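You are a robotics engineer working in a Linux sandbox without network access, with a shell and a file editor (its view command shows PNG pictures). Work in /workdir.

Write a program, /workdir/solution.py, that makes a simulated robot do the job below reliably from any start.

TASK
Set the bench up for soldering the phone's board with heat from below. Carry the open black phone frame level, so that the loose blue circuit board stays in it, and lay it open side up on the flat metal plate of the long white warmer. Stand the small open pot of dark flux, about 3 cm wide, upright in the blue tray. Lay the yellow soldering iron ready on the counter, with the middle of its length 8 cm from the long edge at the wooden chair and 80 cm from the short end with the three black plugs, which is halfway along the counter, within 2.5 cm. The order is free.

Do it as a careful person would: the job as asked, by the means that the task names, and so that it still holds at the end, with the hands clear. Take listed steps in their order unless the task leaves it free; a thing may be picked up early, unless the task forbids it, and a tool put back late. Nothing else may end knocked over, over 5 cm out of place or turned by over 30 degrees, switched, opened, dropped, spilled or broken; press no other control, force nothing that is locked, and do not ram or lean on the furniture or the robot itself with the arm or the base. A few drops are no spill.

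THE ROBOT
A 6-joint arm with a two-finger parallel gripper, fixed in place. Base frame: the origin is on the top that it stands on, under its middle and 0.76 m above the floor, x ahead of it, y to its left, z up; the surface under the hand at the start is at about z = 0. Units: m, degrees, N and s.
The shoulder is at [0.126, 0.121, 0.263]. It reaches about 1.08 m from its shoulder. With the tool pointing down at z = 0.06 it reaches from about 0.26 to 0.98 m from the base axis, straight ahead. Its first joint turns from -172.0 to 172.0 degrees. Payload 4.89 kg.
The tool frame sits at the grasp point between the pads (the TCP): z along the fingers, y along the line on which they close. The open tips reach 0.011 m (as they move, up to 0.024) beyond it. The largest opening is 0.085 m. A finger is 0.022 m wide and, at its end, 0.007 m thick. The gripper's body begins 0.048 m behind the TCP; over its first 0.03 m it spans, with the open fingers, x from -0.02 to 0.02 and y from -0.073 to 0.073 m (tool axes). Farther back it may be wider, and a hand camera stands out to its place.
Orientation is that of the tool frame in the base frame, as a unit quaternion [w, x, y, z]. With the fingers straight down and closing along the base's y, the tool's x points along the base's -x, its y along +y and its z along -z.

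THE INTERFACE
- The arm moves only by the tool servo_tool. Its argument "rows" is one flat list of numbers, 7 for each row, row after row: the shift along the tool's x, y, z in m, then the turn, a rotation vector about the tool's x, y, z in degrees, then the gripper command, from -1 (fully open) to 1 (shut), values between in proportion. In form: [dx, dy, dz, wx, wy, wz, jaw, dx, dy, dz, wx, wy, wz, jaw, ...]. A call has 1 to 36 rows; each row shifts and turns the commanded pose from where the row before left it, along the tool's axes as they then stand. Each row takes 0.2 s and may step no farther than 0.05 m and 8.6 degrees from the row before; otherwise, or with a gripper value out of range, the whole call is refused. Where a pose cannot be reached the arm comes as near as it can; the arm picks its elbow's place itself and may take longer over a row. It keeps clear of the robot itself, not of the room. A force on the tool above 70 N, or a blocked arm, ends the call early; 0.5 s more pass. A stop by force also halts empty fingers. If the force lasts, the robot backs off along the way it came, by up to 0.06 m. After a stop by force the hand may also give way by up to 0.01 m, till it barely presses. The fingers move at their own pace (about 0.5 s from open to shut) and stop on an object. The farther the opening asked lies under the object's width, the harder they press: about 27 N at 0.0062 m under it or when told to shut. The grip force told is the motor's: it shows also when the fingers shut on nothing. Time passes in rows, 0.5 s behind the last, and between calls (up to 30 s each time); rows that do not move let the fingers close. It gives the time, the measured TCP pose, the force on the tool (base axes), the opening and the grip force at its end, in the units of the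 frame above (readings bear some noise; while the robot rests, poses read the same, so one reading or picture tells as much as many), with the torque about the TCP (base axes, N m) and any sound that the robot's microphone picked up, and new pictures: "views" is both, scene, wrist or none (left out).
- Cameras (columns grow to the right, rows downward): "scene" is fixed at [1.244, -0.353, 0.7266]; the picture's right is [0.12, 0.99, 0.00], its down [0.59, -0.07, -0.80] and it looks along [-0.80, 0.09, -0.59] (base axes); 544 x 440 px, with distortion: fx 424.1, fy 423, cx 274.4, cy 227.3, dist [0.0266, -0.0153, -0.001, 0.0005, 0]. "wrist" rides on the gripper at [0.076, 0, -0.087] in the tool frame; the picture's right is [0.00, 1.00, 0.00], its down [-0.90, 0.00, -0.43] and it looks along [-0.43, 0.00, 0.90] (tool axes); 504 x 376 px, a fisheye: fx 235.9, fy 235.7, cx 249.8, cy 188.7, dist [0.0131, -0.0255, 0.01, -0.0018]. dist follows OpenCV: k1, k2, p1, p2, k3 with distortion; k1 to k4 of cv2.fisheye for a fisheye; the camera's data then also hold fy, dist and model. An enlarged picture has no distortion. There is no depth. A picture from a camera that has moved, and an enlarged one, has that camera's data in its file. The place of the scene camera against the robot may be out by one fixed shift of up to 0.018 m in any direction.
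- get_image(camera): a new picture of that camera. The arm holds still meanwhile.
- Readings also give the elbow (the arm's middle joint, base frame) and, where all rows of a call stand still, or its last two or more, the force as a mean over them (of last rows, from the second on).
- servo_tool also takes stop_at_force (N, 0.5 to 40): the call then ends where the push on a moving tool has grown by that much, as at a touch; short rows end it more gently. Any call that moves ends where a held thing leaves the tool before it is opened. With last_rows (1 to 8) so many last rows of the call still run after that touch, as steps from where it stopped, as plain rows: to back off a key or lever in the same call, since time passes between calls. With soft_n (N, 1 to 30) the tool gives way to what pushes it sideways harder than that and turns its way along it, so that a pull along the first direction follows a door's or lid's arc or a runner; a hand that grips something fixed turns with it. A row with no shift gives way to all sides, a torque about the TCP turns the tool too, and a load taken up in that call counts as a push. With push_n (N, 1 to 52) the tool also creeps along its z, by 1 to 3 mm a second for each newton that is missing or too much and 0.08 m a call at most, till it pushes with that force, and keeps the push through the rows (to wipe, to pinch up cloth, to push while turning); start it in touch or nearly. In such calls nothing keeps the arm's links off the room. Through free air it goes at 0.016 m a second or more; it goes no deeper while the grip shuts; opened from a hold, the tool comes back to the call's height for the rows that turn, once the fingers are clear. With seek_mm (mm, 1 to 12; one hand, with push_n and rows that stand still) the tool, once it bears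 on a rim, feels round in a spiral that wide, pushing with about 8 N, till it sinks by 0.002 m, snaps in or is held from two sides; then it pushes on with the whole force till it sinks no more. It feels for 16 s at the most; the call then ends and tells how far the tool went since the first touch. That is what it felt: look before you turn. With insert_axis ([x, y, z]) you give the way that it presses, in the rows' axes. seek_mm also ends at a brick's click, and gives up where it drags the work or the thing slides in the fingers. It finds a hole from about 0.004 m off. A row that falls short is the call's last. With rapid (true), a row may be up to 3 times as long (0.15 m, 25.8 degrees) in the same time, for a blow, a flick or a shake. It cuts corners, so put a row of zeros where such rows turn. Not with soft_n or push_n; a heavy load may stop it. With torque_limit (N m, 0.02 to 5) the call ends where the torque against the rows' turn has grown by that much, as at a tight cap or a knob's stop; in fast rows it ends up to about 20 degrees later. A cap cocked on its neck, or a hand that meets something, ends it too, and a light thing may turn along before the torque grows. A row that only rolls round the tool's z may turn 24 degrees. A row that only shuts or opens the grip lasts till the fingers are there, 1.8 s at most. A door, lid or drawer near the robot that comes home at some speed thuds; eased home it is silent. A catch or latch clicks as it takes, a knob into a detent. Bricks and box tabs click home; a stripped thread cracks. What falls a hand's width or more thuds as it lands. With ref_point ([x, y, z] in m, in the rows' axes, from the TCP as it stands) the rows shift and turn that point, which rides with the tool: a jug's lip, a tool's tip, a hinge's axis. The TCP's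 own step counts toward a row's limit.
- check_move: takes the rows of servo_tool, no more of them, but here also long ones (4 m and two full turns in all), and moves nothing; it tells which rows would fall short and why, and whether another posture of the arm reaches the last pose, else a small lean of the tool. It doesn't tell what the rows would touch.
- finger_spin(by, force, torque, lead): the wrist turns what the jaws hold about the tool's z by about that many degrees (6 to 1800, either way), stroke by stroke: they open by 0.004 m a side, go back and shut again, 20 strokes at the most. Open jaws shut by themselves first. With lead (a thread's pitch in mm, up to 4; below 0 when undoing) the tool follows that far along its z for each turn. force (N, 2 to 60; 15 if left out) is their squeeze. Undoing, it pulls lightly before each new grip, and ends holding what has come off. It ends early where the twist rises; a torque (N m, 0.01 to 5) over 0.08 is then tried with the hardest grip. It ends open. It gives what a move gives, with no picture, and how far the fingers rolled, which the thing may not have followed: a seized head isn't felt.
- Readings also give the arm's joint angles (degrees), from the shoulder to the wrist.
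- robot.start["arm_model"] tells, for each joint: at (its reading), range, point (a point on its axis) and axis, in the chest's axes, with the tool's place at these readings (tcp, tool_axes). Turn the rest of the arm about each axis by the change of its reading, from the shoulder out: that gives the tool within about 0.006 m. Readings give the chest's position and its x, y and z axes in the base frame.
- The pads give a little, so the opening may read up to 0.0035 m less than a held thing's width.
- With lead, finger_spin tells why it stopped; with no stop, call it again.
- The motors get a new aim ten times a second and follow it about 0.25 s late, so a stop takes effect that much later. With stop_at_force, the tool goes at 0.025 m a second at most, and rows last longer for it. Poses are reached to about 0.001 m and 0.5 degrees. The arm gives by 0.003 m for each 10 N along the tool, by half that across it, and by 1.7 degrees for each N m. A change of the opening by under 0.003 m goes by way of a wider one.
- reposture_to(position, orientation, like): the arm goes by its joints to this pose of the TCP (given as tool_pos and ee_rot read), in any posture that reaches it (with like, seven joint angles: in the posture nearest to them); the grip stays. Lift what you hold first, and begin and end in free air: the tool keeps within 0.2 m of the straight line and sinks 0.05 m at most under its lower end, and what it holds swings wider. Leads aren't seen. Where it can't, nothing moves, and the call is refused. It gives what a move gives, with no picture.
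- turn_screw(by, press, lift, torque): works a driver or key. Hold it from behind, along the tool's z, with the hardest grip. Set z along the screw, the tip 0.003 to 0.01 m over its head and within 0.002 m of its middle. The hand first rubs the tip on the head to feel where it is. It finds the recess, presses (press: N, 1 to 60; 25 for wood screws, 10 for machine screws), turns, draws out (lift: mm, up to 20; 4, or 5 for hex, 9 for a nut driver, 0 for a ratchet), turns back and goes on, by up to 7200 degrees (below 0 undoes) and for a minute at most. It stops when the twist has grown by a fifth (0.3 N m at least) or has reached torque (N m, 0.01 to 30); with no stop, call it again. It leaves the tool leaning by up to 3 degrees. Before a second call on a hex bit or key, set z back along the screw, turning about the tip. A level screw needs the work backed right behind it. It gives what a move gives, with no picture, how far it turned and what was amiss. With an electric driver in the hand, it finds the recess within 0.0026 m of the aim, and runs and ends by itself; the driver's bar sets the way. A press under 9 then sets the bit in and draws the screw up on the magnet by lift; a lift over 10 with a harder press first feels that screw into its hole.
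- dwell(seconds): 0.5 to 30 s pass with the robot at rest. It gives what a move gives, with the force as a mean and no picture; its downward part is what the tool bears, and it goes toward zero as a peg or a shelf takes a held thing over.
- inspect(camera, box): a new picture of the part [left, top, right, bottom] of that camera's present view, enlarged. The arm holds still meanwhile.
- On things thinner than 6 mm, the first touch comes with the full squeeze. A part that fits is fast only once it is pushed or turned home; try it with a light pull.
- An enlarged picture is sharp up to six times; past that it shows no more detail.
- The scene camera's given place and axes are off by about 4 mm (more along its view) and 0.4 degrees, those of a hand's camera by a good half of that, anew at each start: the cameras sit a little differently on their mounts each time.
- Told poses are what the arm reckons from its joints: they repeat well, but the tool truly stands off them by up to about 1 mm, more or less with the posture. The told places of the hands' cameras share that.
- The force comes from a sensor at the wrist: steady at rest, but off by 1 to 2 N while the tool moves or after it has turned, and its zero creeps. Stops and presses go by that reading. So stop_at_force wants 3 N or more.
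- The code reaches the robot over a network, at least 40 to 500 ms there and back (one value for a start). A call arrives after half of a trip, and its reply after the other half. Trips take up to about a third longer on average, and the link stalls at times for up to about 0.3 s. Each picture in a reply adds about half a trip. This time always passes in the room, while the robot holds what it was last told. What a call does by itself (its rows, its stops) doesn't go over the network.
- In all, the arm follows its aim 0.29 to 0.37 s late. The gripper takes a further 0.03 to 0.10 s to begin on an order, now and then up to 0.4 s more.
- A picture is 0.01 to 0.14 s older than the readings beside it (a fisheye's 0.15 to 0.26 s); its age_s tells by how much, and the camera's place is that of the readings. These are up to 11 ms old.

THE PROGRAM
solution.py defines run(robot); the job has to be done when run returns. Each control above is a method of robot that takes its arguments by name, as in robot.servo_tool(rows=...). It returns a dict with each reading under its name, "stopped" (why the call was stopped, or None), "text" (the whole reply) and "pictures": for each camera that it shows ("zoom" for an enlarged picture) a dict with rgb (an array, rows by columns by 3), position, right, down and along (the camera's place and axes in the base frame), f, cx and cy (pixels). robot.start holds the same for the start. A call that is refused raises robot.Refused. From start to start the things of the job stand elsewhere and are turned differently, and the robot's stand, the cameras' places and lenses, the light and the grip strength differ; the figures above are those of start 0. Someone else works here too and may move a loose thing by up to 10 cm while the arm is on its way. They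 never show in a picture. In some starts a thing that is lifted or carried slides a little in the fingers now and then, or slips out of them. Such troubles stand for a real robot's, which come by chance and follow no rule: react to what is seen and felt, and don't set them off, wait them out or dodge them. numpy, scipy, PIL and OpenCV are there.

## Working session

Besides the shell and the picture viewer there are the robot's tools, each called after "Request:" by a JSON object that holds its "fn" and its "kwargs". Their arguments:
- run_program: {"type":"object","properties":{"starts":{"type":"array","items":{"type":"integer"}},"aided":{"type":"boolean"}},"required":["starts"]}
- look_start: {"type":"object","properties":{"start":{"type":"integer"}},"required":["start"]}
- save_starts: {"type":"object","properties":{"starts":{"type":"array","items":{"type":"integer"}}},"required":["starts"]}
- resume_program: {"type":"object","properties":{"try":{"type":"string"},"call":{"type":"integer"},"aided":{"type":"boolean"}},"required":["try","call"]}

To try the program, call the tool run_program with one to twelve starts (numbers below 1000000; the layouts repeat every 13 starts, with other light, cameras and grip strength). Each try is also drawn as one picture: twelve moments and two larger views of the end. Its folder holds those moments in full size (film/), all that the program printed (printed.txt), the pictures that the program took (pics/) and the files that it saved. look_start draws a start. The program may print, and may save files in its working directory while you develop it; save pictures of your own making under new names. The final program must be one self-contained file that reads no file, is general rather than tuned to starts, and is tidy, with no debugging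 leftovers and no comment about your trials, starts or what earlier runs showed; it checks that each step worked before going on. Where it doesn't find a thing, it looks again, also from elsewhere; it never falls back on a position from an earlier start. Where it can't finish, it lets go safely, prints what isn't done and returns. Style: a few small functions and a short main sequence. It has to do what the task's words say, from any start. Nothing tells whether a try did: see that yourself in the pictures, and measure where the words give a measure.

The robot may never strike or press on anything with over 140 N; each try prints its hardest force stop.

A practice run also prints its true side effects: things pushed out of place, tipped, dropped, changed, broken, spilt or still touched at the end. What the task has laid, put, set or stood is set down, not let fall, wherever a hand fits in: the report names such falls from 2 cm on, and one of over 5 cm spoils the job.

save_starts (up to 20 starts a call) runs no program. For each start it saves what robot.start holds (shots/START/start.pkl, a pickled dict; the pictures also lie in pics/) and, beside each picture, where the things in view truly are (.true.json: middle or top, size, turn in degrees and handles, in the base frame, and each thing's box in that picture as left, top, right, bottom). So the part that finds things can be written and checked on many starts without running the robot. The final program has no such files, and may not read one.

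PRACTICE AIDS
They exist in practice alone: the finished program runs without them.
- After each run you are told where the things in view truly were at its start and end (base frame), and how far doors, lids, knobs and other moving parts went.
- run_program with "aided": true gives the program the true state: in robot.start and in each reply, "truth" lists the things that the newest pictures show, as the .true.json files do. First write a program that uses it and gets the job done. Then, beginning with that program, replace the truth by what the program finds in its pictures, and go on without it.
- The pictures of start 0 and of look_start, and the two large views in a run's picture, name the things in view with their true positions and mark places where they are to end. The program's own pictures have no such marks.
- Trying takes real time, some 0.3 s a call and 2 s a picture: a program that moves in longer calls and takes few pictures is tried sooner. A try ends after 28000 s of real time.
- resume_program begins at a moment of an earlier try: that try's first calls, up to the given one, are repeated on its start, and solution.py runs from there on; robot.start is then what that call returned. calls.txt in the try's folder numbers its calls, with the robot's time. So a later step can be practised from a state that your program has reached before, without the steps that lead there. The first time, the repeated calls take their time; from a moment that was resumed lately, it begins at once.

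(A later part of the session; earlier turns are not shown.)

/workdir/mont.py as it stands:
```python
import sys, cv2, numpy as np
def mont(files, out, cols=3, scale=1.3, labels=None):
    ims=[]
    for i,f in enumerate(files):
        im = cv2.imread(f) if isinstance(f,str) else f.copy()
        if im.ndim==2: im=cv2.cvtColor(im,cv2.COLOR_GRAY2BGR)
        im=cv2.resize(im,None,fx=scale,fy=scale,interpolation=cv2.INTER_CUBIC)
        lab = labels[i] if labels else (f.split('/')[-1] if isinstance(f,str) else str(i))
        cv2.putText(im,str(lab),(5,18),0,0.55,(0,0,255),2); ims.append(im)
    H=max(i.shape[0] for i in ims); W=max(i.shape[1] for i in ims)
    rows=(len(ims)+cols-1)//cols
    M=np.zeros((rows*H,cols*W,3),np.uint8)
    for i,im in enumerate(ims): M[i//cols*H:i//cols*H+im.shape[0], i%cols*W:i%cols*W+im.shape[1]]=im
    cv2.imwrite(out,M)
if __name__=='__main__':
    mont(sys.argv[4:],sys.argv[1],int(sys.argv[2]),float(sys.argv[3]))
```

Request:
{"fn": "run_program", "kwargs": {"starts": [1,2,3,4,5,6], "aided": true}}

```text
start 1: the program ran to its end; ended at 182 s after 119 calls; force stops 0; side effects: none; picture: runs/017_start1/film.png
truly, at the start (base frame, m): phone frame middle [0.368, -0.488, 0.003], turned 43.0 degrees; warming plate top [0.683, 0.064, 0.066], turned 45.0 degrees; small flux pot middle [0.225, -0.584, 0.024], turned -52.0 degrees; blue parts tray top [0.703, -0.17, 0.003], turned -160.0 degrees; yellow soldering iron middle [0.365, -0.366, 0.011], turned -104.0 degrees; repair counter top [0.304, -0.488, 0.0], turned 45.0 degrees; silver precision screwdriver middle [0.29, -0.304, 0.005], turned 63.0 degrees; brass wool middle [0.21, -0.409, 0.025], turned 47.0 degrees; tiny port board middle [0.313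, -0.474, 0.001], turned 45.0 degrees; burnt brown sponge middle [0.24, -0.439, 0.01]; blue circuit board middle [0.353, -0.493, 0.004], turned 41.0 degrees; grey iron stand middle [0.198, -0.401, 0.039], turned 47.0 degrees; black back cover middle [0.493, -0.251, 0.003], turned 7.0 degrees; glass screen guard middle [0.497, -0.256, 0.001], turned -16.0 degrees; metal shield plate middle [0.512, -0.264, 0.005], turned 7.0 degrees; black speaker module middle [0.245, -0.483, 0.002], turned 58.0 degrees
truly, at the end (base frame, m): phone frame middle [0.684, 0.064, 0.069], turned 46.0 degrees; warming plate top [0.683, 0.064, 0.066], turned 45.0 degrees; small flux pot middle [0.702, -0.17, 0.028], turned -53.0 degrees; blue parts tray top [0.703, -0.17, 0.003], turned -160.0 degrees; yellow soldering iron middle [0.417, -0.461, 0.011], turned -110.0 degrees; repair counter top [0.304, -0.488, 0.0], turned 45.0 degrees; tiny port board middle [0.313, -0.474, 0.001], turned 45.0 degrees; burnt flux crumb middle [0.311, -0.431, 0.001], turned 60.0 degrees; teal phone middle [0.593, -0.373, 0.004], turned 35.0 degrees; black speaker module middle [0.245, -0.483, 0.002], turned 58.0 degrees; burnt brown sponge middle [0.24, -0.439, 0.01]; brass wool middle [0.21, -0.409, 0.025], turned 47.0 degrees; green charging board middle [0.22, -0.484, 0.001], turned 77.0 degrees; metal shield plate middle [0.512, -0.264, 0.005], turned 7.0 degrees; silver precision screwdriver middle [0.29, -0.304, 0.005], turned 63.0 degrees; burnt flux crumb middle [0.21, -0.477, 0.001], turned 95.0 degrees
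truly, parts that move: warmer key slides from 0 (shut) to 2 (open) mm: -0 at the start, -0 to -0 on the way, -0 at the end; phone side key slides from 0 (shut) to 1 (open) mm: -0 at the start, -0 to -0 on the way, -0 at the end; bath lid turns from 0 (shut) to 100 (open) degrees: -0 at the start, -0 to -0 on the way, -0 at the end; tweezer leg turns from 0 (shut) to 3 (open) degrees: -0 at the start, -0 to -0 on the way, -0 at the end; bath start key slides from 0 (shut) to 2 (open) mm: -0 at the start, -0 to -0 on the way, -0 at the end
, -0.17, 0.028] -53/0; tray [0.703, -0.17, 0.003] -160/; iron [0.352, -0.351, 0.011] -118/2; frame [0.459, -0.162, 0.037] 45/0; board [0.445, -0.169, 0.037] 43/0
risen t124.0 w0.0074 F[-0.5, -0.1, -1.1] | pot [0.702, -0.17, 0.028] -53/0; tray [0.703, -0.17, 0.003] -160/; iron [0.352, -0.351, 0.011] -118/2; frame [0.458, -0.162, 0.091] 45/0; board [0.444, -0.169, 0.092] 43/0
over t128.1 w0.0074 F[-0.7, -0.2, -0.7] | pot [0.702, -0.17, 0.028] -53/0; tray [0.703, -0.17, 0.003] -160/; iron [0.352, -0.351, 0.011] -118/2; frame [0.683, 0.065, 0.089] 45/0; board [0.669, 0.058, 0.09] 43/0
   stop: stopped in row 14: the force on the tool changed by as much as was asked; the commanded po [0.6914, 0.0185, 0.0929]
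down t132.7 w0.0074 F[-0.2, 0.1, 0.8] | pot [0.702, -0.17, 0.028] -53/0; tray [0.703, -0.17, 0.003] -160/; iron [0.352, -0.351, 0.011] -118/2; frame [0.684, 0.064, 0.069] 46/0; board [0.67, 0.057, 0.07] 43/0
put t136.2 w0.014 F[-0.3, -0.1, -0.1] | pot [0.702, -0.17, 0.028] -53/0; tray [0.703, -0.17, 0.003] -160/; iron [0.352, -0.351, 0.011] -118/2; frame [0.684, 0.064, 0.069] 46/0; board [0.67, 0.057, 0.07] 43/0
iron far t146.6 w0.085 F[0.4, -0.7, -1.2] | pot [0.702, -0.17, 0.028] -53/0; tray [0.703, -0.17, 0.003] -160/; iron [0.352, -0.351, 0.011] -118/2; frame [0.684, 0.064, 0.069] 46/0
iron near t152.1 w0.0452 F[-0.2, 0.0, -0.2] | pot [0.702, -0.17, 0.028] -53/0; tray [0.703, -0.17, 0.003] -160/; iron [0.352, -0.351, 0.011] -118/2; frame [0.684, 0.064, 0.069] 46/0
grip t158.0 w0.0211 F[-0.5, -0.5, 0.2] | pot [0.702, -0.17, 0.028] -53/0; tray [0.703, -0.17, 0.003] -160/; iron [0.352, -0.351, 0.011] -118/2; frame [0.684, 0.064, 0.069] 46/0
lift t159.6 w0.0211 F[-0.2, -0.3, -1.4] | pot [0.702, -0.17, 0.028] -53/0; tray [0.703, -0.17, 0.003] -160/; iron [0.351, -0.351, 0.04] -118/2; frame [0.684, 0.064, 0.069] 46/0
moved t163.7 w0.0211 F[-0.4, -0.1, -0.9] | pot [0.702, -0.17, 0.028] -53/0; tray [0.703, -0.17, 0.003] -160/; iron [0.417, -0.461, 0.041] -110/2; frame [0.684, 0.064, 0.069] 46/0
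   stop: stopped in row 10: the force on the tool changed by as much as was asked; the commanded po [0.4241, -0.4416, 0.0266]
put t171.0 w0.0456 F[0.0, -0.1, 0.0] | pot [0.702, -0.17, 0.028] -53/0; tray [0.703, -0.17, 0.003] -160/; iron [0.417, -0.461, 0.011] -110/2; frame [0.684, 0.064, 0.069] 46/0
end t175.2 w0.085 F[0.1, -1.3, -1.6] | pot [0.702, -0.17, 0.028] -53/0; tray [0.703, -0.17, 0.003] -160/; iron [0.417, -0.461, 0.011] -110/2; frame [0.684, 0.064, 0.069] 46/0

start 2: the program ran to its end; ended at 171 s after 119 calls; force stops 0; side effects: none; picture: runs/017_start2/film.png
truly, at the start (base frame, m): phone frame middle [0.332, -0.523, 0.003], turned 43.0 degrees; warming plate top [0.648, 0.028, 0.066], turned 45.0 degrees; small flux pot middle [0.221, -0.572, 0.024], turned 82.0 degrees; blue parts tray top [0.75, -0.146, 0.003], turned -63.0 degrees; yellow soldering iron middle [0.329, -0.401, 0.011], turned -104.0 degrees; repair counter top [0.269, -0.523, 0.0], turned 45.0 degrees; white wall charger middle [0.465, -0.215, 0.011], turned 30.0 degrees; striped tape roll middle [0.419, -0.168, 0.009], turned 45.0 degrees; black back cover middle [0.458, -0.286, 0.003], turned 7.0 degrees; glass screen guard middle [0.462, -0.292, 0.001], turned -16.0 degrees; metal shield plate middle [0.476, -0.299, 0.005], turned 7.0 degrees; white wipes box middle [0.481, -0.124, 0.009], turned 23.0 degrees; steel pry rod middle [0.528, -0.168, 0.003], turned 27.0 degrees; tweezer leg middle [0.294, -0.154, 0.004], turned to -0.0 degrees (shut 0.0, open 3.0); steel tweezers middle [0.293, -0.15, 0.004], turned 31.0 degrees; battery charger middle [0.404, -0.071, 0.012], turned 45.0 degrees
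truly, at the end (base frame, m): phone frame middle [0.649, 0.027, 0.069], turned 46.0 degrees; warming plate top [0.648, 0.028, 0.066], turned 45.0 degrees; small flux pot middle [0.751, -0.147, 0.028], turned 82.0 degrees; blue parts tray top [0.75, -0.146, 0.003], turned -63.0 degrees; yellow soldering iron middle [0.382, -0.495, 0.011], turned -110.0 degrees; repair counter top [0.269, -0.523, 0.0], turned 45.0 degrees; tiny port board middle [0.278, -0.509, 0.001], turned 45.0 degrees; burnt flux crumb middle [0.276, -0.466, 0.001], turned 60.0 degrees; teal phone middle [0.558, -0.408, 0.004], turned 35.0 degrees; burnt brown sponge middle [0.204, -0.475, 0.01]; black speaker module middle [0.21, -0.518, 0.002], turned 58.0 degrees; brass wool middle [0.175, -0.445, 0.025], turned 47.0 degrees; green charging board middle [0.184, -0.52, 0.001], turned 77.0 degrees; metal shield plate middle [0.476, -0.299, 0.005], turned 7.0 degrees; silver precision screwdriver middle [0.255, -0.34, 0.005], turned 63.0 degrees; glass screen guard middle [0.462, -0.292, 0.001], turned -16.0 degrees
truly, parts that move: tweezer leg turns from 0 (shut) to 3 (open) degrees: -0 at the start, -0 to -0 on the way, -0 at the end; warmer key slides from 0 (shut) to 2 (open) mm: -0 at the start, -0 to -0 on the way, -0 at the end; bath lid turns from 0 (shut) to 100 (open) degrees: -0 at the start, -0 to -0 on the way, -0 at the end; top steel drawer slides from 0 (shut) to 465 (open) mm: 0 at the start, 0 to 0 on the way, 0 at the end; phone side key slides from 0 (shut) to 1 (open) mm: -0 at the start, -0 to -0 on the way, -0 at the end; bath start key slides from 0 (shut) to 2 (open) mm: -0 at the start, -0 to -0 on the way, -0 at the end
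, 0.1, -1.4] | pot [0.751, -0.147, 0.028] 82/0; tray [0.75, -0.146, 0.003] -63/; iron [0.314, -0.388, 0.011] -118/2; frame [0.422, -0.199, 0.035] 45/0; board [0.408, -0.205, 0.035] 43/0
risen t117.2 w0.0075 F[-0.1, 0.0, -1.2] | pot [0.751, -0.147, 0.028] 82/0; tray [0.75, -0.146, 0.003] -63/; iron [0.314, -0.388, 0.011] -118/2; frame [0.422, -0.198, 0.091] 46/0; board [0.408, -0.205, 0.092] 43/0
over t121.3 w0.0075 F[-0.3, 0.2, -1.4] | pot [0.751, -0.147, 0.028] 82/0; tray [0.75, -0.146, 0.003] -63/; iron [0.314, -0.388, 0.011] -118/2; frame [0.648, 0.028, 0.091] 46/0; board [0.634, 0.022, 0.092] 43/0
   stop: stopped in row 14: the force on the tool changed by as much as was asked; the commanded po [0.6563, -0.018, 0.093]
down t125.5 w0.0075 F[0.2, 0.2, 0.5] | pot [0.751, -0.147, 0.028] 82/0; tray [0.75, -0.146, 0.003] -63/; iron [0.314, -0.388, 0.011] -118/2; frame [0.649, 0.027, 0.069] 46/0; board [0.635, 0.02, 0.07] 43/0
put t128.7 w0.0139 F[0.4, 0.4, 0.1] | pot [0.751, -0.147, 0.028] 82/0; tray [0.75, -0.146, 0.003] -63/; iron [0.314, -0.388, 0.011] -118/2; frame [0.649, 0.027, 0.069] 46/0; board [0.635, 0.02, 0.07] 43/0
iron far t138.1 w0.0853 F[0.8, 0.6, -0.6] | pot [0.751, -0.147, 0.028] 82/0; tray [0.75, -0.146, 0.003] -63/; iron [0.314, -0.388, 0.011] -118/2; frame [0.649, 0.027, 0.069] 46/0
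iron near t143.3 w0.0452 F[-0.1, 0.0, 0.2] | pot [0.751, -0.147, 0.028] 82/0; tray [0.75, -0.146, 0.003] -63/; iron [0.314, -0.388, 0.011] -118/2; frame [0.649, 0.027, 0.069] 46/0
grip t148.8 w0.0218 F[0.2, 0.1, 0.3] | pot [0.751, -0.147, 0.028] 82/0; tray [0.75, -0.146, 0.003] -63/; iron [0.314, -0.388, 0.011] -118/2; frame [0.649, 0.027, 0.069] 46/0
lift t150.4 w0.0218 F[0.2, 0.2, -0.3] | pot [0.751, -0.147, 0.028] 82/0; tray [0.75, -0.146, 0.003] -63/; iron [0.314, -0.387, 0.04] -118/2; frame [0.649, 0.027, 0.069] 46/0
moved t154.2 w0.0218 F[0.1, 0.4, -0.1] | pot [0.751, -0.147, 0.028] 82/0; tray [0.75, -0.146, 0.003] -63/; iron [0.382, -0.494, 0.041] -110/2; frame [0.649, 0.027, 0.069] 46/0
   stop: stopped in row 10: the force on the tool changed by as much as was asked; the commanded po [0.3894, -0.4766, 0.027]
put t160.4 w0.0449 F[0.1, 0.2, -0.4] | pot [0.751, -0.147, 0.028] 82/0; tray [0.75, -0.146, 0.003] -63/; iron [0.382, -0.495, 0.011] -110/2; frame [0.649, 0.027, 0.069] 46/0
end t164.4 w0.0847 F[0.0, 0.6, -0.2] | pot [0.751, -0.147, 0.028] 82/0; tray [0.75, -0.146, 0.003] -63/; iron [0.382, -0.495, 0.011] -110/2; frame [0.649, 0.027, 0.069] 46/0

start 3: the program ran to its end; ended at 152 s after 119 calls; force stops 0; side effects: none; picture: runs/017_start3/film.png
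truly, at the start (base frame, m): phone frame middle [0.403, -0.452, 0.003], turned 43.0 degrees; warming plate top [0.718, 0.099, 0.066], turned 45.0 degrees; small flux pot middle [0.31, -0.573, 0.024], turned 28.0 degrees; blue parts tray top [0.806, -0.057, 0.003], turned -62.0 degrees; yellow soldering iron middle [0.4, -0.331, 0.011], turned -104.0 degrees; repair counter top [0.339, -0.453, 0.0], turned 45.0 degrees; warmer key middle [0.647, -0.008, 0.056], slid to -0.0 (shut 0.0, open 0.002); bath start key middle [0.462, 0.093, 0.072], slid to -0.0 (shut 0.0, open 0.002); white wipes box middle [0.552, -0.054, 0.009], turned 23.0 degrees; striped tape roll middle [0.49, -0.097, 0.009], turned 45.0 degrees; steel pry rod middle [0.599, -0.097, 0.003], turned 27.0 degrees; white wall charger middle [0.535, -0.144, 0.011], turned 30.0 degrees; battery charger middle [0.474, -0.001, 0.012], turned 45.0 degrees; bath lid middle [0.523, 0.184, 0.103], turned to -0.0 degrees (shut 0.0, open 100.0); screen warmer middle [0.695, 0.076, 0.033], turned 45.0 degrees; black back cover middle [0.528, -0.216, 0.003], turned 7.0 degrees
truly, at the end (base frame, m): phone frame middle [0.719, 0.098, 0.069], turned 45.0 degrees; warming plate top [0.718, 0.099, 0.066], turned 45.0 degrees; small flux pot middle [0.806, -0.057, 0.028], turned 28.0 degrees; blue parts tray top [0.806, -0.057, 0.003], turned -61.0 degrees; yellow soldering iron middle [0.453, -0.425, 0.011], turned -110.0 degrees; repair counter top [0.339, -0.453, 0.0], turned 45.0 degrees; tiny port board middle [0.349, -0.438, 0.001], turned 45.0 degrees; burnt flux crumb middle [0.347, -0.395, 0.001], turned 60.0 degrees; teal phone middle [0.629, -0.338, 0.004], turned 35.0 degrees; black speaker module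 middle [0.28, -0.448, 0.002], turned 58.0 degrees; burnt brown sponge middle [0.275, -0.404, 0.01]; brass wool middle [0.245, -0.374, 0.025], turned 47.0 degrees; green charging board middle [0.255, -0.449, 0.001], turned 77.0 degrees; metal shield plate middle [0.547, -0.228, 0.005], turned 7.0 degrees; silver precision screwdriver middle [0.326, -0.269, 0.005], turned 63.0 degrees; glass screen guard middle [0.532, -0.221, 0.001], turned -16.0 degrees
truly, parts that move: warmer key slides from 0 (shut) to 2 (open) mm: -0 at the start, -0 to -0 on the way, -0 at the end; bath start key slides from 0 (shut) to 2 (open) mm: -0 at the start, -0 to -0 on the way, -0 at the end; bath lid turns from 0 (shut) to 100 (open) degrees: -0 at the start, -0 to -0 on the way, -0 at the end; top steel drawer slides from 0 (shut) to 465 (open) mm: 0 at the start, 0 to 0 on the way, 0 at the end; phone side key slides from 0 (shut) to 1 (open) mm: -0 at the start, -0 to -0 on the way, -0 at the end; tweezer leg turns from 0 (shut) to 3 (open) degrees: -0 at the start, -0 to -0 on the way, -0 at the end
3] -61/; iron [0.387, -0.317, 0.011] -118/2; frame [0.494, -0.128, 0.036] 45/1; board [0.479, -0.134, 0.036] 43/1
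risen t101.8 w0.0077 F[0.1, 0.0, -0.5] | pot [0.806, -0.057, 0.028] 28/0; tray [0.806, -0.057, 0.003] -61/; iron [0.387, -0.317, 0.011] -118/2; frame [0.492, -0.127, 0.091] 45/1; board [0.477, -0.133, 0.092] 43/1
over t106.0 w0.0077 F[-0.3, -0.3, -1.0] | pot [0.806, -0.057, 0.028] 28/0; tray [0.806, -0.057, 0.003] -61/; iron [0.387, -0.317, 0.011] -118/2; frame [0.717, 0.099, 0.091] 46/0; board [0.703, 0.093, 0.091] 43/0
   stop: stopped in row 13: the force on the tool changed by as much as was asked; the commanded po [0.7261, 0.0526, 0.0935]
down t109.6 w0.0077 F[0.8, 0.7, 0.7] | pot [0.806, -0.057, 0.028] 28/0; tray [0.806, -0.057, 0.003] -61/; iron [0.387, -0.317, 0.011] -118/2; frame [0.719, 0.098, 0.07] 45/0; board [0.705, 0.092, 0.07] 43/0
put t112.8 w0.0139 F[0.2, 0.1, -0.8] | pot [0.806, -0.057, 0.028] 28/0; tray [0.806, -0.057, 0.003] -61/; iron [0.387, -0.317, 0.011] -118/2; frame [0.719, 0.098, 0.069] 45/0; board [0.705, 0.092, 0.07] 43/0
   err [-0.0032  0.001  -0.0006] [ 0.419 -0.349  0.28 ]
iron far t121.4 w0.0849 F[0.3, 0.0, 2.0] | pot [0.806, -0.057, 0.028] 28/0; tray [0.806, -0.057, 0.003] -61/; iron [0.387, -0.317, 0.011] -118/2; frame [0.719, 0.098, 0.069] 45/0
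iron near t126.2 w0.045 F[0.5, 0.4, 0.5] | pot [0.806, -0.057, 0.028] 28/0; tray [0.806, -0.057, 0.003] -61/; iron [0.387, -0.317, 0.011] -118/2; frame [0.719, 0.098, 0.069] 45/0
grip t131.1 w0.0211 F[0.1, 0.1, 1.3] | pot [0.806, -0.057, 0.028] 28/0; tray [0.806, -0.057, 0.003] -61/; iron [0.386, -0.316, 0.011] -118/2; frame [0.719, 0.098, 0.069] 45/0
lift t132.5 w0.0211 F[0.0, 0.3, -1.0] | pot [0.806, -0.057, 0.028] 28/0; tray [0.806, -0.057, 0.003] -61/; iron [0.387, -0.317, 0.041] -118/2; frame [0.719, 0.098, 0.069] 45/0
moved t135.9 w0.0211 F[-0.6, 0.4, -0.1] | pot [0.806, -0.057, 0.028] 28/0; tray [0.806, -0.057, 0.003] -61/; iron [0.451, -0.424, 0.041] -110/2; frame [0.719, 0.098, 0.069] 45/0
   stop: stopped in row 9: the force on the tool changed by as much as was asked; the commanded pos [0.4596, -0.4061, 0.0259]
put t141.7 w0.045 F[-0.1, -0.2, -0.4] | pot [0.806, -0.057, 0.028] 28/0; tray [0.806, -0.057, 0.003] -61/; iron [0.453, -0.425, 0.011] -110/2; frame [0.719, 0.098, 0.069] 45/0
end t145.5 w0.0849 F[-0.3, -0.6, 1.7] | pot [0.806, -0.057, 0.028] 28/0; tray [0.806, -0.057, 0.003] -61/; iron [0.453, -0.425, 0.011] -110/2; frame [0.719, 0.098, 0.069] 45/0

start 4: the program ran to its end; ended at 156 s after 119 calls; force stops 0; side effects: none; picture: runs/017_start4/film.png
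truly, at the start (base frame, m): phone frame middle [0.332, -0.452, 0.003], turned 43.0 degrees; warming plate top [0.648, 0.099, 0.066], turned 45.0 degrees; small flux pot middle [0.223, -0.595, 0.024], turned 50.0 degrees; blue parts tray top [0.659, -0.146, 0.003], turned 60.0 degrees; yellow soldering iron middle [0.329, -0.331, 0.011], turned -104.0 degrees; repair counter top [0.269, -0.453, 0.0], turned 45.0 degrees; metal shield plate middle [0.476, -0.228, 0.005], turned 7.0 degrees; black back cover middle [0.458, -0.216, 0.003], turned 7.0 degrees; glass screen guard middle [0.462, -0.221, 0.001], turned -16.0 degrees; teal phone middle [0.558, -0.338, 0.004], turned 35.0 degrees; white wall charger middle [0.465, -0.144, 0.011], turned 30.0 degrees; striped tape roll middle [0.419, -0.097, 0.009], turned 45.0 degrees; steel pry rod middle [0.528, -0.097, 0.003], turned 27.0 degrees; silver precision screwdriver middle [0.255, -0.269, 0.005], turned 63.0 degrees; white wipes box middle [0.481, -0.054, 0.009], turned 23.0 degrees; blue circuit board middle [0.318, -0.458, 0.004], turned 41.0 degrees
truly, at the end (base frame, m): phone frame middle [0.649, 0.099, 0.069], turned 45.0 degrees; warming plate top [0.648, 0.099, 0.066], turned 45.0 degrees; small flux pot middle [0.659, -0.146, 0.028], turned 50.0 degrees; blue parts tray top [0.659, -0.146, 0.003], turned 60.0 degrees; yellow soldering iron middle [0.382, -0.425, 0.011], turned -111.0 degrees; repair counter top [0.269, -0.453, 0.0], turned 45.0 degrees; tiny port board middle [0.278, -0.438, 0.001], turned 45.0 degrees; burnt flux crumb middle [0.276, -0.395, 0.001], turned 60.0 degrees; teal phone middle [0.558, -0.338, 0.004], turned 35.0 degrees; burnt brown sponge middle [0.204, -0.404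, 0.01]; black speaker module middle [0.21, -0.448, 0.002], turned 58.0 degrees; brass wool middle [0.175, -0.374, 0.025], turned 47.0 degrees; green charging board middle [0.184, -0.449, 0.001], turned 77.0 degrees; metal shield plate middle [0.476, -0.228, 0.005], turned 7.0 degrees; silver precision screwdriver middle [0.255, -0.269, 0.005], turned 63.0 degrees; glass screen guard middle [0.462, -0.221, 0.001], turned -16.0 degrees
truly, parts that move: warmer key slides from 0 (shut) to 2 (open) mm: -0 at the start, -0 to -0 on the way, -0 at the end; phone side key slides from 0 (shut) to 1 (open) mm: -0 at the start, -0 to -0 on the way, -0 at the end; bath lid turns from 0 (shut) to 100 (open) degrees: -0 at the start, -0 to -0 on the way, -0 at the end; tweezer leg turns from 0 (shut) to 3 (open) degrees: -0 at the start, -0 to -0 on the way, -0 at the end; bath start key slides from 0 (shut) to 2 (open) mm: -0 at the start, -0 to -0 on the way, -0 at the end
, -1.3] | pot [0.659, -0.146, 0.028] 50/0; tray [0.659, -0.146, 0.003] 60/; iron [0.315, -0.317, 0.011] -118/2; frame [0.423, -0.128, 0.036] 45/1; board [0.409, -0.135, 0.036] 43/1
risen t104.9 w0.0075 F[0.4, 0.2, -1.5] | pot [0.659, -0.146, 0.028] 50/0; tray [0.659, -0.146, 0.003] 60/; iron [0.315, -0.317, 0.011] -118/2; frame [0.422, -0.127, 0.09] 45/0; board [0.409, -0.134, 0.09] 43/0
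over t108.9 w0.0075 F[0.0, 0.1, -1.2] | pot [0.659, -0.146, 0.028] 50/0; tray [0.659, -0.146, 0.003] 60/; iron [0.315, -0.317, 0.011] -118/2; frame [0.649, 0.099, 0.092] 45/1; board [0.635, 0.092, 0.093] 43/1
   stop: stopped in row 14: the force on the tool changed by as much as was asked; the commanded po [0.6562, 0.0532, 0.0933]
down t112.8 w0.0075 F[0.0, 0.2, 0.6] | pot [0.659, -0.146, 0.028] 50/0; tray [0.659, -0.146, 0.003] 60/; iron [0.315, -0.317, 0.011] -118/2; frame [0.649, 0.099, 0.069] 45/0; board [0.636, 0.092, 0.07] 43/0
put t116.1 w0.014 F[0.3, 0.0, -0.2] | pot [0.659, -0.146, 0.028] 50/0; tray [0.659, -0.146, 0.003] 60/; iron [0.315, -0.317, 0.011] -118/2; frame [0.649, 0.099, 0.069] 45/0; board [0.636, 0.092, 0.07] 43/0
iron far t125.0 w0.0848 F[0.4, -1.5, 0.3] | pot [0.659, -0.146, 0.028] 50/0; tray [0.659, -0.146, 0.003] 60/; iron [0.315, -0.317, 0.011] -118/2; frame [0.649, 0.099, 0.069] 45/0
iron near t129.9 w0.0447 F[0.4, -0.1, 0.3] | pot [0.659, -0.146, 0.028] 50/0; tray [0.659, -0.146, 0.003] 60/; iron [0.315, -0.317, 0.011] -118/2; frame [0.649, 0.099, 0.069] 45/0
grip t134.9 w0.0215 F[0.1, 0.0, 0.8] | pot [0.659, -0.146, 0.028] 50/0; tray [0.659, -0.146, 0.003] 60/; iron [0.316, -0.317, 0.011] -118/2; frame [0.649, 0.099, 0.069] 45/0
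lift t136.5 w0.0215 F[0.0, -0.2, -0.8] | pot [0.659, -0.146, 0.028] 50/0; tray [0.659, -0.146, 0.003] 60/; iron [0.315, -0.317, 0.041] -118/2; frame [0.649, 0.099, 0.069] 45/0
moved t140.1 w0.0215 F[-0.2, -0.1, -0.2] | pot [0.659, -0.146, 0.028] 50/0; tray [0.659, -0.146, 0.003] 60/; iron [0.382, -0.425, 0.042] -110/2; frame [0.649, 0.099, 0.069] 45/0
   stop: stopped in row 10: the force on the tool changed by as much as was asked; the commanded po [0.3888, -0.4065, 0.0256]
put t146.2 w0.0447 F[0.2, -0.2, -0.3] | pot [0.659, -0.146, 0.028] 50/0; tray [0.659, -0.146, 0.003] 60/; iron [0.382, -0.425, 0.011] -111/2; frame [0.649, 0.099, 0.069] 45/0
end t150.1 w0.0848 F[0.0, -2.0, 0.0] | pot [0.659, -0.146, 0.028] 50/0; tray [0.659, -0.146, 0.003] 60/; iron [0.382, -0.425, 0.011] -111/2; frame [0.649, 0.099, 0.069] 45/0

start 5: the program ran to its end; ended at 152 s after 119 calls; force stops 0; side effects: none; picture: runs/017_start5/film.png
truly, at the start (base frame, m): phone frame middle [0.368, -0.488, 0.003], turned 43.0 degrees; warming plate top [0.683, 0.064, 0.066], turned 45.0 degrees; small flux pot middle [0.304, -0.61, 0.024], turned 24.0 degrees; blue parts tray top [0.769, -0.12, 0.003], turned -6.0 degrees; yellow soldering iron middle [0.365, -0.366, 0.011], turned -104.0 degrees; repair counter top [0.304, -0.488, 0.0], turned 45.0 degrees; teal backing sheet middle [0.078, -0.385, 0.02], its own corners [[0.084, -0.454, 0.019], [0.133, -0.427, 0.019], [0.071, -0.315, 0.019], [0.022, -0.343, 0.019]], 100% lying open; blue phone middle [0.079, -0.382, 0.015], turned 29.0 degrees; glue carton middle [0.02, -0.467, 0.019], turned 26.0 degrees; yellow iron card middle [-0.02, -0.459, 0.027], its own corners [[-0.053, -0.546, 0.027], [0.067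, -0.425, 0.027], [0.013, -0.373, 0.027], [-0.106, -0.493, 0.027]], 100% lying open; green screen box middle [0.037, -0.524, 0.019], turned 23.0 degrees; thick black lead middle [0.028, -0.538, 0.021]; brass wool middle [0.21, -0.409, 0.025], turned 47.0 degrees; grey iron stand middle [0.198, -0.401, 0.039], turned 47.0 degrees; small battery box middle [0.07, -0.354, 0.006], turned 29.0 degrees; white padded mailer middle [0.033, -0.515, 0.006], turned 48.0 degrees
truly, at the end (base frame, m): phone frame middle [0.683, 0.064, 0.069], turned 45.0 degrees; warming plate top [0.683, 0.064, 0.066], turned 45.0 degrees; small flux pot middle [0.769, -0.12, 0.028], turned 24.0 degrees; blue parts tray top [0.769, -0.12, 0.003], turned -6.0 degrees; yellow soldering iron middle [0.417, -0.46, 0.011], turned -110.0 degrees; repair counter top [0.304, -0.488, 0.0], turned 45.0 degrees; tiny port board middle [0.313, -0.474, 0.001], turned 45.0 degrees; burnt flux crumb middle [0.311, -0.431, 0.001], turned 60.0 degrees; teal phone middle [0.593, -0.373, 0.004], turned 35.0 degrees; burnt brown sponge middle [0.24, -0.439, 0.01]; black speaker module middle [0.245, -0.483, 0.002], turned 58.0 degrees; brass wool middle [0.21, -0.409, 0.025], turned 47.0 degrees; green charging board middle [0.22, -0.484, 0.001], turned 77.0 degrees; metal shield plate middle [0.512, -0.264, 0.005], turned 7.0 degrees; silver precision screwdriver middle [0.29, -0.304, 0.005], turned 63.0 degrees; glass screen guard middle [0.497, -0.256, 0.001], turned -16.0 degrees
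truly, parts that move: alcohol spray trigger turns from 0 (shut) to 20 (open) degrees: -0 at the start, -0 to -0 on the way, -0 at the end; warmer key slides from 0 (shut) to 2 (open) mm: -0 at the start, -0 to -0 on the way, -0 at the end; bath lid turns from 0 (shut) to 100 (open) degrees: -0 at the start, -0 to -0 on the way, -0 at the end; bath start key slides from 0 (shut) to 2 (open) mm: -0 at the start, -0 to -0 on the way, -0 at the end; phone side key slides from 0 (shut) to 1 (open) mm: -0 at the start, -0 to -0 on the way, -0 at the end; tweezer leg turns from 0 (shut) to 3 (open) degrees: -0 at the start, -0 to -0 on the way, -0 at the end
0.8 w0.0076 F[0.1, 0.6, -1.7] | pot [0.769, -0.12, 0.028] 24/0; tray [0.769, -0.12, 0.003] -6/; iron [0.351, -0.352, 0.011] -118/2; frame [0.458, -0.163, 0.036] 45/0; board [0.443, -0.169, 0.037] 42/0
risen t102.7 w0.0076 F[-0.1, -0.7, -1.8] | pot [0.769, -0.12, 0.028] 24/0; tray [0.769, -0.12, 0.003] -6/; iron [0.351, -0.352, 0.011] -118/2; frame [0.456, -0.162, 0.09] 45/0; board [0.442, -0.168, 0.091] 42/0
over t106.7 w0.0076 F[-0.9, 0.0, -0.7] | pot [0.769, -0.12, 0.028] 24/0; tray [0.769, -0.12, 0.003] -6/; iron [0.351, -0.352, 0.011] -118/2; frame [0.682, 0.065, 0.09] 45/0; board [0.667, 0.059, 0.091] 42/0
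   stop: stopped in row 13: the force on the tool changed by as much as was asked; the commanded po [0.691, 0.0185, 0.0935]
down t110.3 w0.0076 F[-0.4, 0.0, 2.0] | pot [0.769, -0.12, 0.028] 24/0; tray [0.769, -0.12, 0.003] -6/; iron [0.351, -0.352, 0.011] -118/2; frame [0.683, 0.064, 0.069] 45/0; board [0.668, 0.058, 0.07] 42/0
put t113.6 w0.0137 F[-0.8, -0.6, 0.3] | pot [0.769, -0.12, 0.028] 24/0; tray [0.769, -0.12, 0.003] -6/; iron [0.351, -0.352, 0.011] -118/2; frame [0.683, 0.064, 0.069] 45/0; board [0.668, 0.058, 0.07] 42/0
iron far t122.1 w0.0853 F[-2.3, 0.8, 1.8] | pot [0.769, -0.12, 0.028] 24/0; tray [0.769, -0.12, 0.003] -6/; iron [0.351, -0.352, 0.011] -118/2; frame [0.683, 0.064, 0.069] 45/0
iron near t126.7 w0.0454 F[-0.1, -0.4, 1.0] | pot [0.769, -0.12, 0.028] 24/0; tray [0.769, -0.12, 0.003] -6/; iron [0.351, -0.352, 0.011] -118/2; frame [0.683, 0.064, 0.069] 45/0
grip t131.5 w0.0212 F[-0.1, -0.5, 1.0] | pot [0.769, -0.12, 0.028] 24/0; tray [0.769, -0.12, 0.003] -6/; iron [0.351, -0.352, 0.011] -118/2; frame [0.683, 0.064, 0.069] 45/0
lift t132.9 w0.0212 F[-0.5, -0.2, -0.5] | pot [0.769, -0.12, 0.028] 24/0; tray [0.769, -0.12, 0.003] -6/; iron [0.351, -0.351, 0.04] -117/2; frame [0.683, 0.064, 0.069] 45/0
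moved t136.3 w0.0212 F[-0.7, -0.7, -0.3] | pot [0.769, -0.12, 0.028] 24/0; tray [0.769, -0.12, 0.003] -6/; iron [0.417, -0.46, 0.04] -110/1; frame [0.683, 0.064, 0.069] 45/0
   stop: stopped in row 10: the force on the tool changed by as much as was asked; the commanded po [0.4242, -0.4415, 0.0269]
put t142.2 w0.0446 F[0.9, 0.6, 0.4] | pot [0.769, -0.12, 0.028] 24/0; tray [0.769, -0.12, 0.003] -6/; iron [0.417, -0.46, 0.011] -110/2; frame [0.683, 0.064, 0.069] 45/0
end t146.1 w0.085 F[-0.6, -0.2, 1.4] | pot [0.769, -0.12, 0.028] 24/0; tray [0.769, -0.12, 0.003] -6/; iron [0.417, -0.46, 0.011] -110/2; frame [0.683, 0.064, 0.069] 45/0

start 6: the program ran to its end; ended at 201 s after 119 calls; force stops 0; side effects: none; picture: runs/017_start6/film.png
truly, at the start (base frame, m): phone frame middle [0.403, -0.452, 0.003], turned 43.0 degrees; warming plate top [0.718, 0.099, 0.066], turned 45.0 degrees; small flux pot middle [0.341, -0.555, 0.024], turned 117.0 degrees; blue parts tray top [0.731, -0.142, 0.003], turned -125.0 degrees; yellow soldering iron middle [0.4, -0.331, 0.011], turned -104.0 degrees; repair counter top [0.339, -0.453, 0.0], turned 45.0 degrees; white wall charger middle [0.535, -0.144, 0.011], turned 30.0 degrees; metal shield plate middle [0.547, -0.229, 0.005], turned 7.0 degrees; black back cover middle [0.528, -0.216, 0.003], turned 7.0 degrees; glass screen guard middle [0.532, -0.221, 0.001], turned -16.0 degrees; striped tape roll middle [0.49, -0.097, 0.009], turned 45.0 degrees; steel pry rod middle [0.599, -0.097, 0.003], turned 27.0 degrees; white wipes box middle [0.552, -0.054, 0.009], turned 23.0 degrees; warmer key middle [0.647, -0.008, 0.056], slid to -0.0 (shut 0.0, open 0.002); teal phone middle [0.629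, -0.338, 0.004], turned 35.0 degrees; battery charger middle [0.474, -0.001, 0.012], turned 45.0 degrees
truly, at the end (base frame, m): phone frame middle [0.72, 0.098, 0.069], turned 45.0 degrees; warming plate top [0.718, 0.099, 0.066], turned 45.0 degrees; small flux pot middle [0.731, -0.142, 0.028], turned 117.0 degrees; blue parts tray top [0.731, -0.142, 0.003], turned -125.0 degrees; yellow soldering iron middle [0.452, -0.425, 0.011], turned -110.0 degrees; repair counter top [0.339, -0.453, 0.0], turned 45.0 degrees; tiny port board middle [0.349, -0.439, 0.001], turned 45.0 degrees; burnt flux crumb middle [0.347, -0.395, 0.001], turned 60.0 degrees; teal phone middle [0.629, -0.338, 0.004], turned 35.0 degrees; burnt brown sponge middle [0.275, -0.404, 0.01]; black speaker module middle [0.28, -0.448, 0.002], turned 58.0 degrees; brass wool middle [0.245, -0.374, 0.025], turned 47.0 degrees; green charging board middle [0.255, -0.449, 0.001], turned 77.0 degrees; metal shield plate middle [0.547, -0.229, 0.005], turned 7.0 degrees; silver precision screwdriver middle [0.326, -0.269, 0.005], turned 63.0 degrees; glass screen guard middle [0.532, -0.221, 0.001], turned -16.0 degrees
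truly, parts that move: warmer key slides from 0 (shut) to 2 (open) mm: -0 at the start, -0 to -0 on the way, -0 at the end; phone side key slides from 0 (shut) to 1 (open) mm: -0 at the start, -0 to -0 on the way, -0 at the end; bath lid turns from 0 (shut) to 100 (open) degrees: -0 at the start, -0 to -0 on the way, -0 at the end; tweezer leg turns from 0 (shut) to 3 (open) degrees: -0 at the start, -0 to -0 on the way, -0 at the end; bath start key slides from 0 (shut) to 2 (open) mm: -0 at the start, -0 to -0 on the way, -0 at the end
-0.316, 0.011] -118/2; frame [0.494, -0.129, 0.036] 45/0; board [0.479, -0.135, 0.037] 43/0
risen t138.9 w0.0075 F[-0.4, 0.5, -1.0] | pot [0.731, -0.142, 0.028] 117/0; tray [0.731, -0.142, 0.003] -125/; iron [0.386, -0.316, 0.011] -118/2; frame [0.493, -0.128, 0.091] 45/0; board [0.478, -0.135, 0.092] 43/0
over t143.2 w0.0075 F[0.4, 0.0, -1.1] | pot [0.731, -0.142, 0.028] 117/0; tray [0.731, -0.142, 0.003] -125/; iron [0.386, -0.316, 0.011] -118/2; frame [0.719, 0.098, 0.091] 45/0; board [0.705, 0.091, 0.092] 43/0
   stop: stopped in row 14: the force on the tool changed by as much as was asked; the commanded po [0.7265, 0.0525, 0.0928]
down t148.2 w0.0075 F[0.0, -0.9, 0.5] | pot [0.731, -0.142, 0.028] 117/0; tray [0.731, -0.142, 0.003] -125/; iron [0.386, -0.316, 0.011] -118/2; frame [0.72, 0.098, 0.07] 45/0; board [0.705, 0.091, 0.07] 43/0
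put t152.0 w0.0135 F[0.0, -0.3, 0.0] | pot [0.731, -0.142, 0.028] 117/0; tray [0.731, -0.142, 0.003] -125/; iron [0.386, -0.316, 0.011] -118/2; frame [0.72, 0.098, 0.069] 45/0; board [0.705, 0.091, 0.07] 43/0
   err [-0.001   0.0013  0.0027] [ 0.418 -0.348  0.28 ]
iron far t162.5 w0.0849 F[-1.6, -3.2, -2.5] | pot [0.731, -0.142, 0.028] 117/0; tray [0.731, -0.142, 0.003] -125/; iron [0.386, -0.316, 0.011] -118/2; frame [0.72, 0.098, 0.069] 45/0
iron near t168.6 w0.0447 F[0.0, -1.1, -0.4] | pot [0.731, -0.142, 0.028] 117/0; tray [0.731, -0.142, 0.003] -125/; iron [0.386, -0.316, 0.011] -118/2; frame [0.72, 0.098, 0.069] 45/0
grip t175.4 w0.0216 F[0.5, -0.5, 0.3] | pot [0.731, -0.142, 0.028] 117/0; tray [0.731, -0.142, 0.003] -125/; iron [0.386, -0.316, 0.011] -118/2; frame [0.72, 0.098, 0.069] 45/0
lift t177.2 w0.0216 F[-0.3, -1.2, -1.3] | pot [0.731, -0.142, 0.028] 117/0; tray [0.731, -0.142, 0.003] -125/; iron [0.386, -0.316, 0.041] -118/2; frame [0.72, 0.098, 0.069] 45/0
moved t182.0 w0.0216 F[-0.4, -1.3, -1.1] | pot [0.731, -0.142, 0.028] 117/0; tray [0.731, -0.142, 0.003] -125/; iron [0.453, -0.424, 0.041] -110/2; frame [0.72, 0.098, 0.069] 45/0
   stop: stopped in row 9: the force on the tool changed by as much as was asked; the commanded pos [0.4587, -0.4064, 0.026]
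put t188.7 w0.0447 F[-0.8, 0.6, 0.8] | pot [0.731, -0.142, 0.028] 117/0; tray [0.731, -0.142, 0.003] -125/; iron [0.452, -0.425, 0.011] -110/2; frame [0.72, 0.098, 0.069] 45/0
end t193.1 w0.0849 F[-1.9, -1.8, -1.8] | pot [0.731, -0.142, 0.028] 117/0; tray [0.731, -0.142, 0.003] -125/; iron [0.452, -0.425, 0.011] -110/2; frame [0.72, 0.098, 0.069] 45/0
```

```bash
cd /workdir && python - <<'E'
import pickle,numpy as np
for n in range(1,7):
    S=pickle.load(open(f'runs/017_start{n}/shots.pkl','rb'))
    out=[]
    for name in ('small flux pot','blue parts tray','yellow soldering iron','phone frame'):
        prev=None
        for s in S:
            for t in s['truth_w'] or []:
                if t['name']==name:
                    c=np.array(t.get('centre',t.get('top')))
                    if prev is not None and np.linalg.norm(c[:2]-prev[:2])>0.006: out.append((name.split()[-1],s['tag'],round(float(np.linalg.norm(c[:2]-prev[:2])),3)))
                    prev=c
    print(n,out)
from mont import mont
ims=[];labs=[]
for n in range(1,7):
    S=pickle.load(open(f'runs/017_start{n}/shots.pkl','rb'))
    ims.append(S[0]['wrist']['rgb'][...,::-1].copy());labs.append(f'{n} first')
    for s in S:
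        if s['tag'] in('survey','corner'): ims.append(s['zoom']['rgb'][...,::-1].copy());labs.append(f'{n} {s["tag"]}')
mont(ims,'tmp/a.png',5,0.7,labs)
E
```

```text
1 [('pot', 'tray held', 0.633), ('iron', 'iron done', 0.02), ('iron', 'iron done', 0.128), ('frame', 'plate held', 0.637)]
2 [('pot', 'tray held', 0.676), ('iron', 'iron done', 0.021), ('iron', 'iron done', 0.128), ('frame', 'plate held', 0.635)]
3 [('pot', 'tray held', 0.716), ('iron', 'iron done', 0.02), ('iron', 'iron done', 0.127), ('frame', 'plate held', 0.634)]
4 [('pot', 'tray held', 0.626), ('iron', 'iron done', 0.019), ('iron', 'iron done', 0.127), ('frame', 'plate held', 0.635)]
5 [('pot', 'tray held', 0.673), ('iron', 'iron done', 0.02), ('iron', 'iron done', 0.127), ('frame', 'plate held', 0.635)]
6 [('pot', 'tray held', 0.567), ('iron', 'iron done', 0.021), ('iron', 'iron done', 0.127), ('frame', 'plate held', 0.634)]
```

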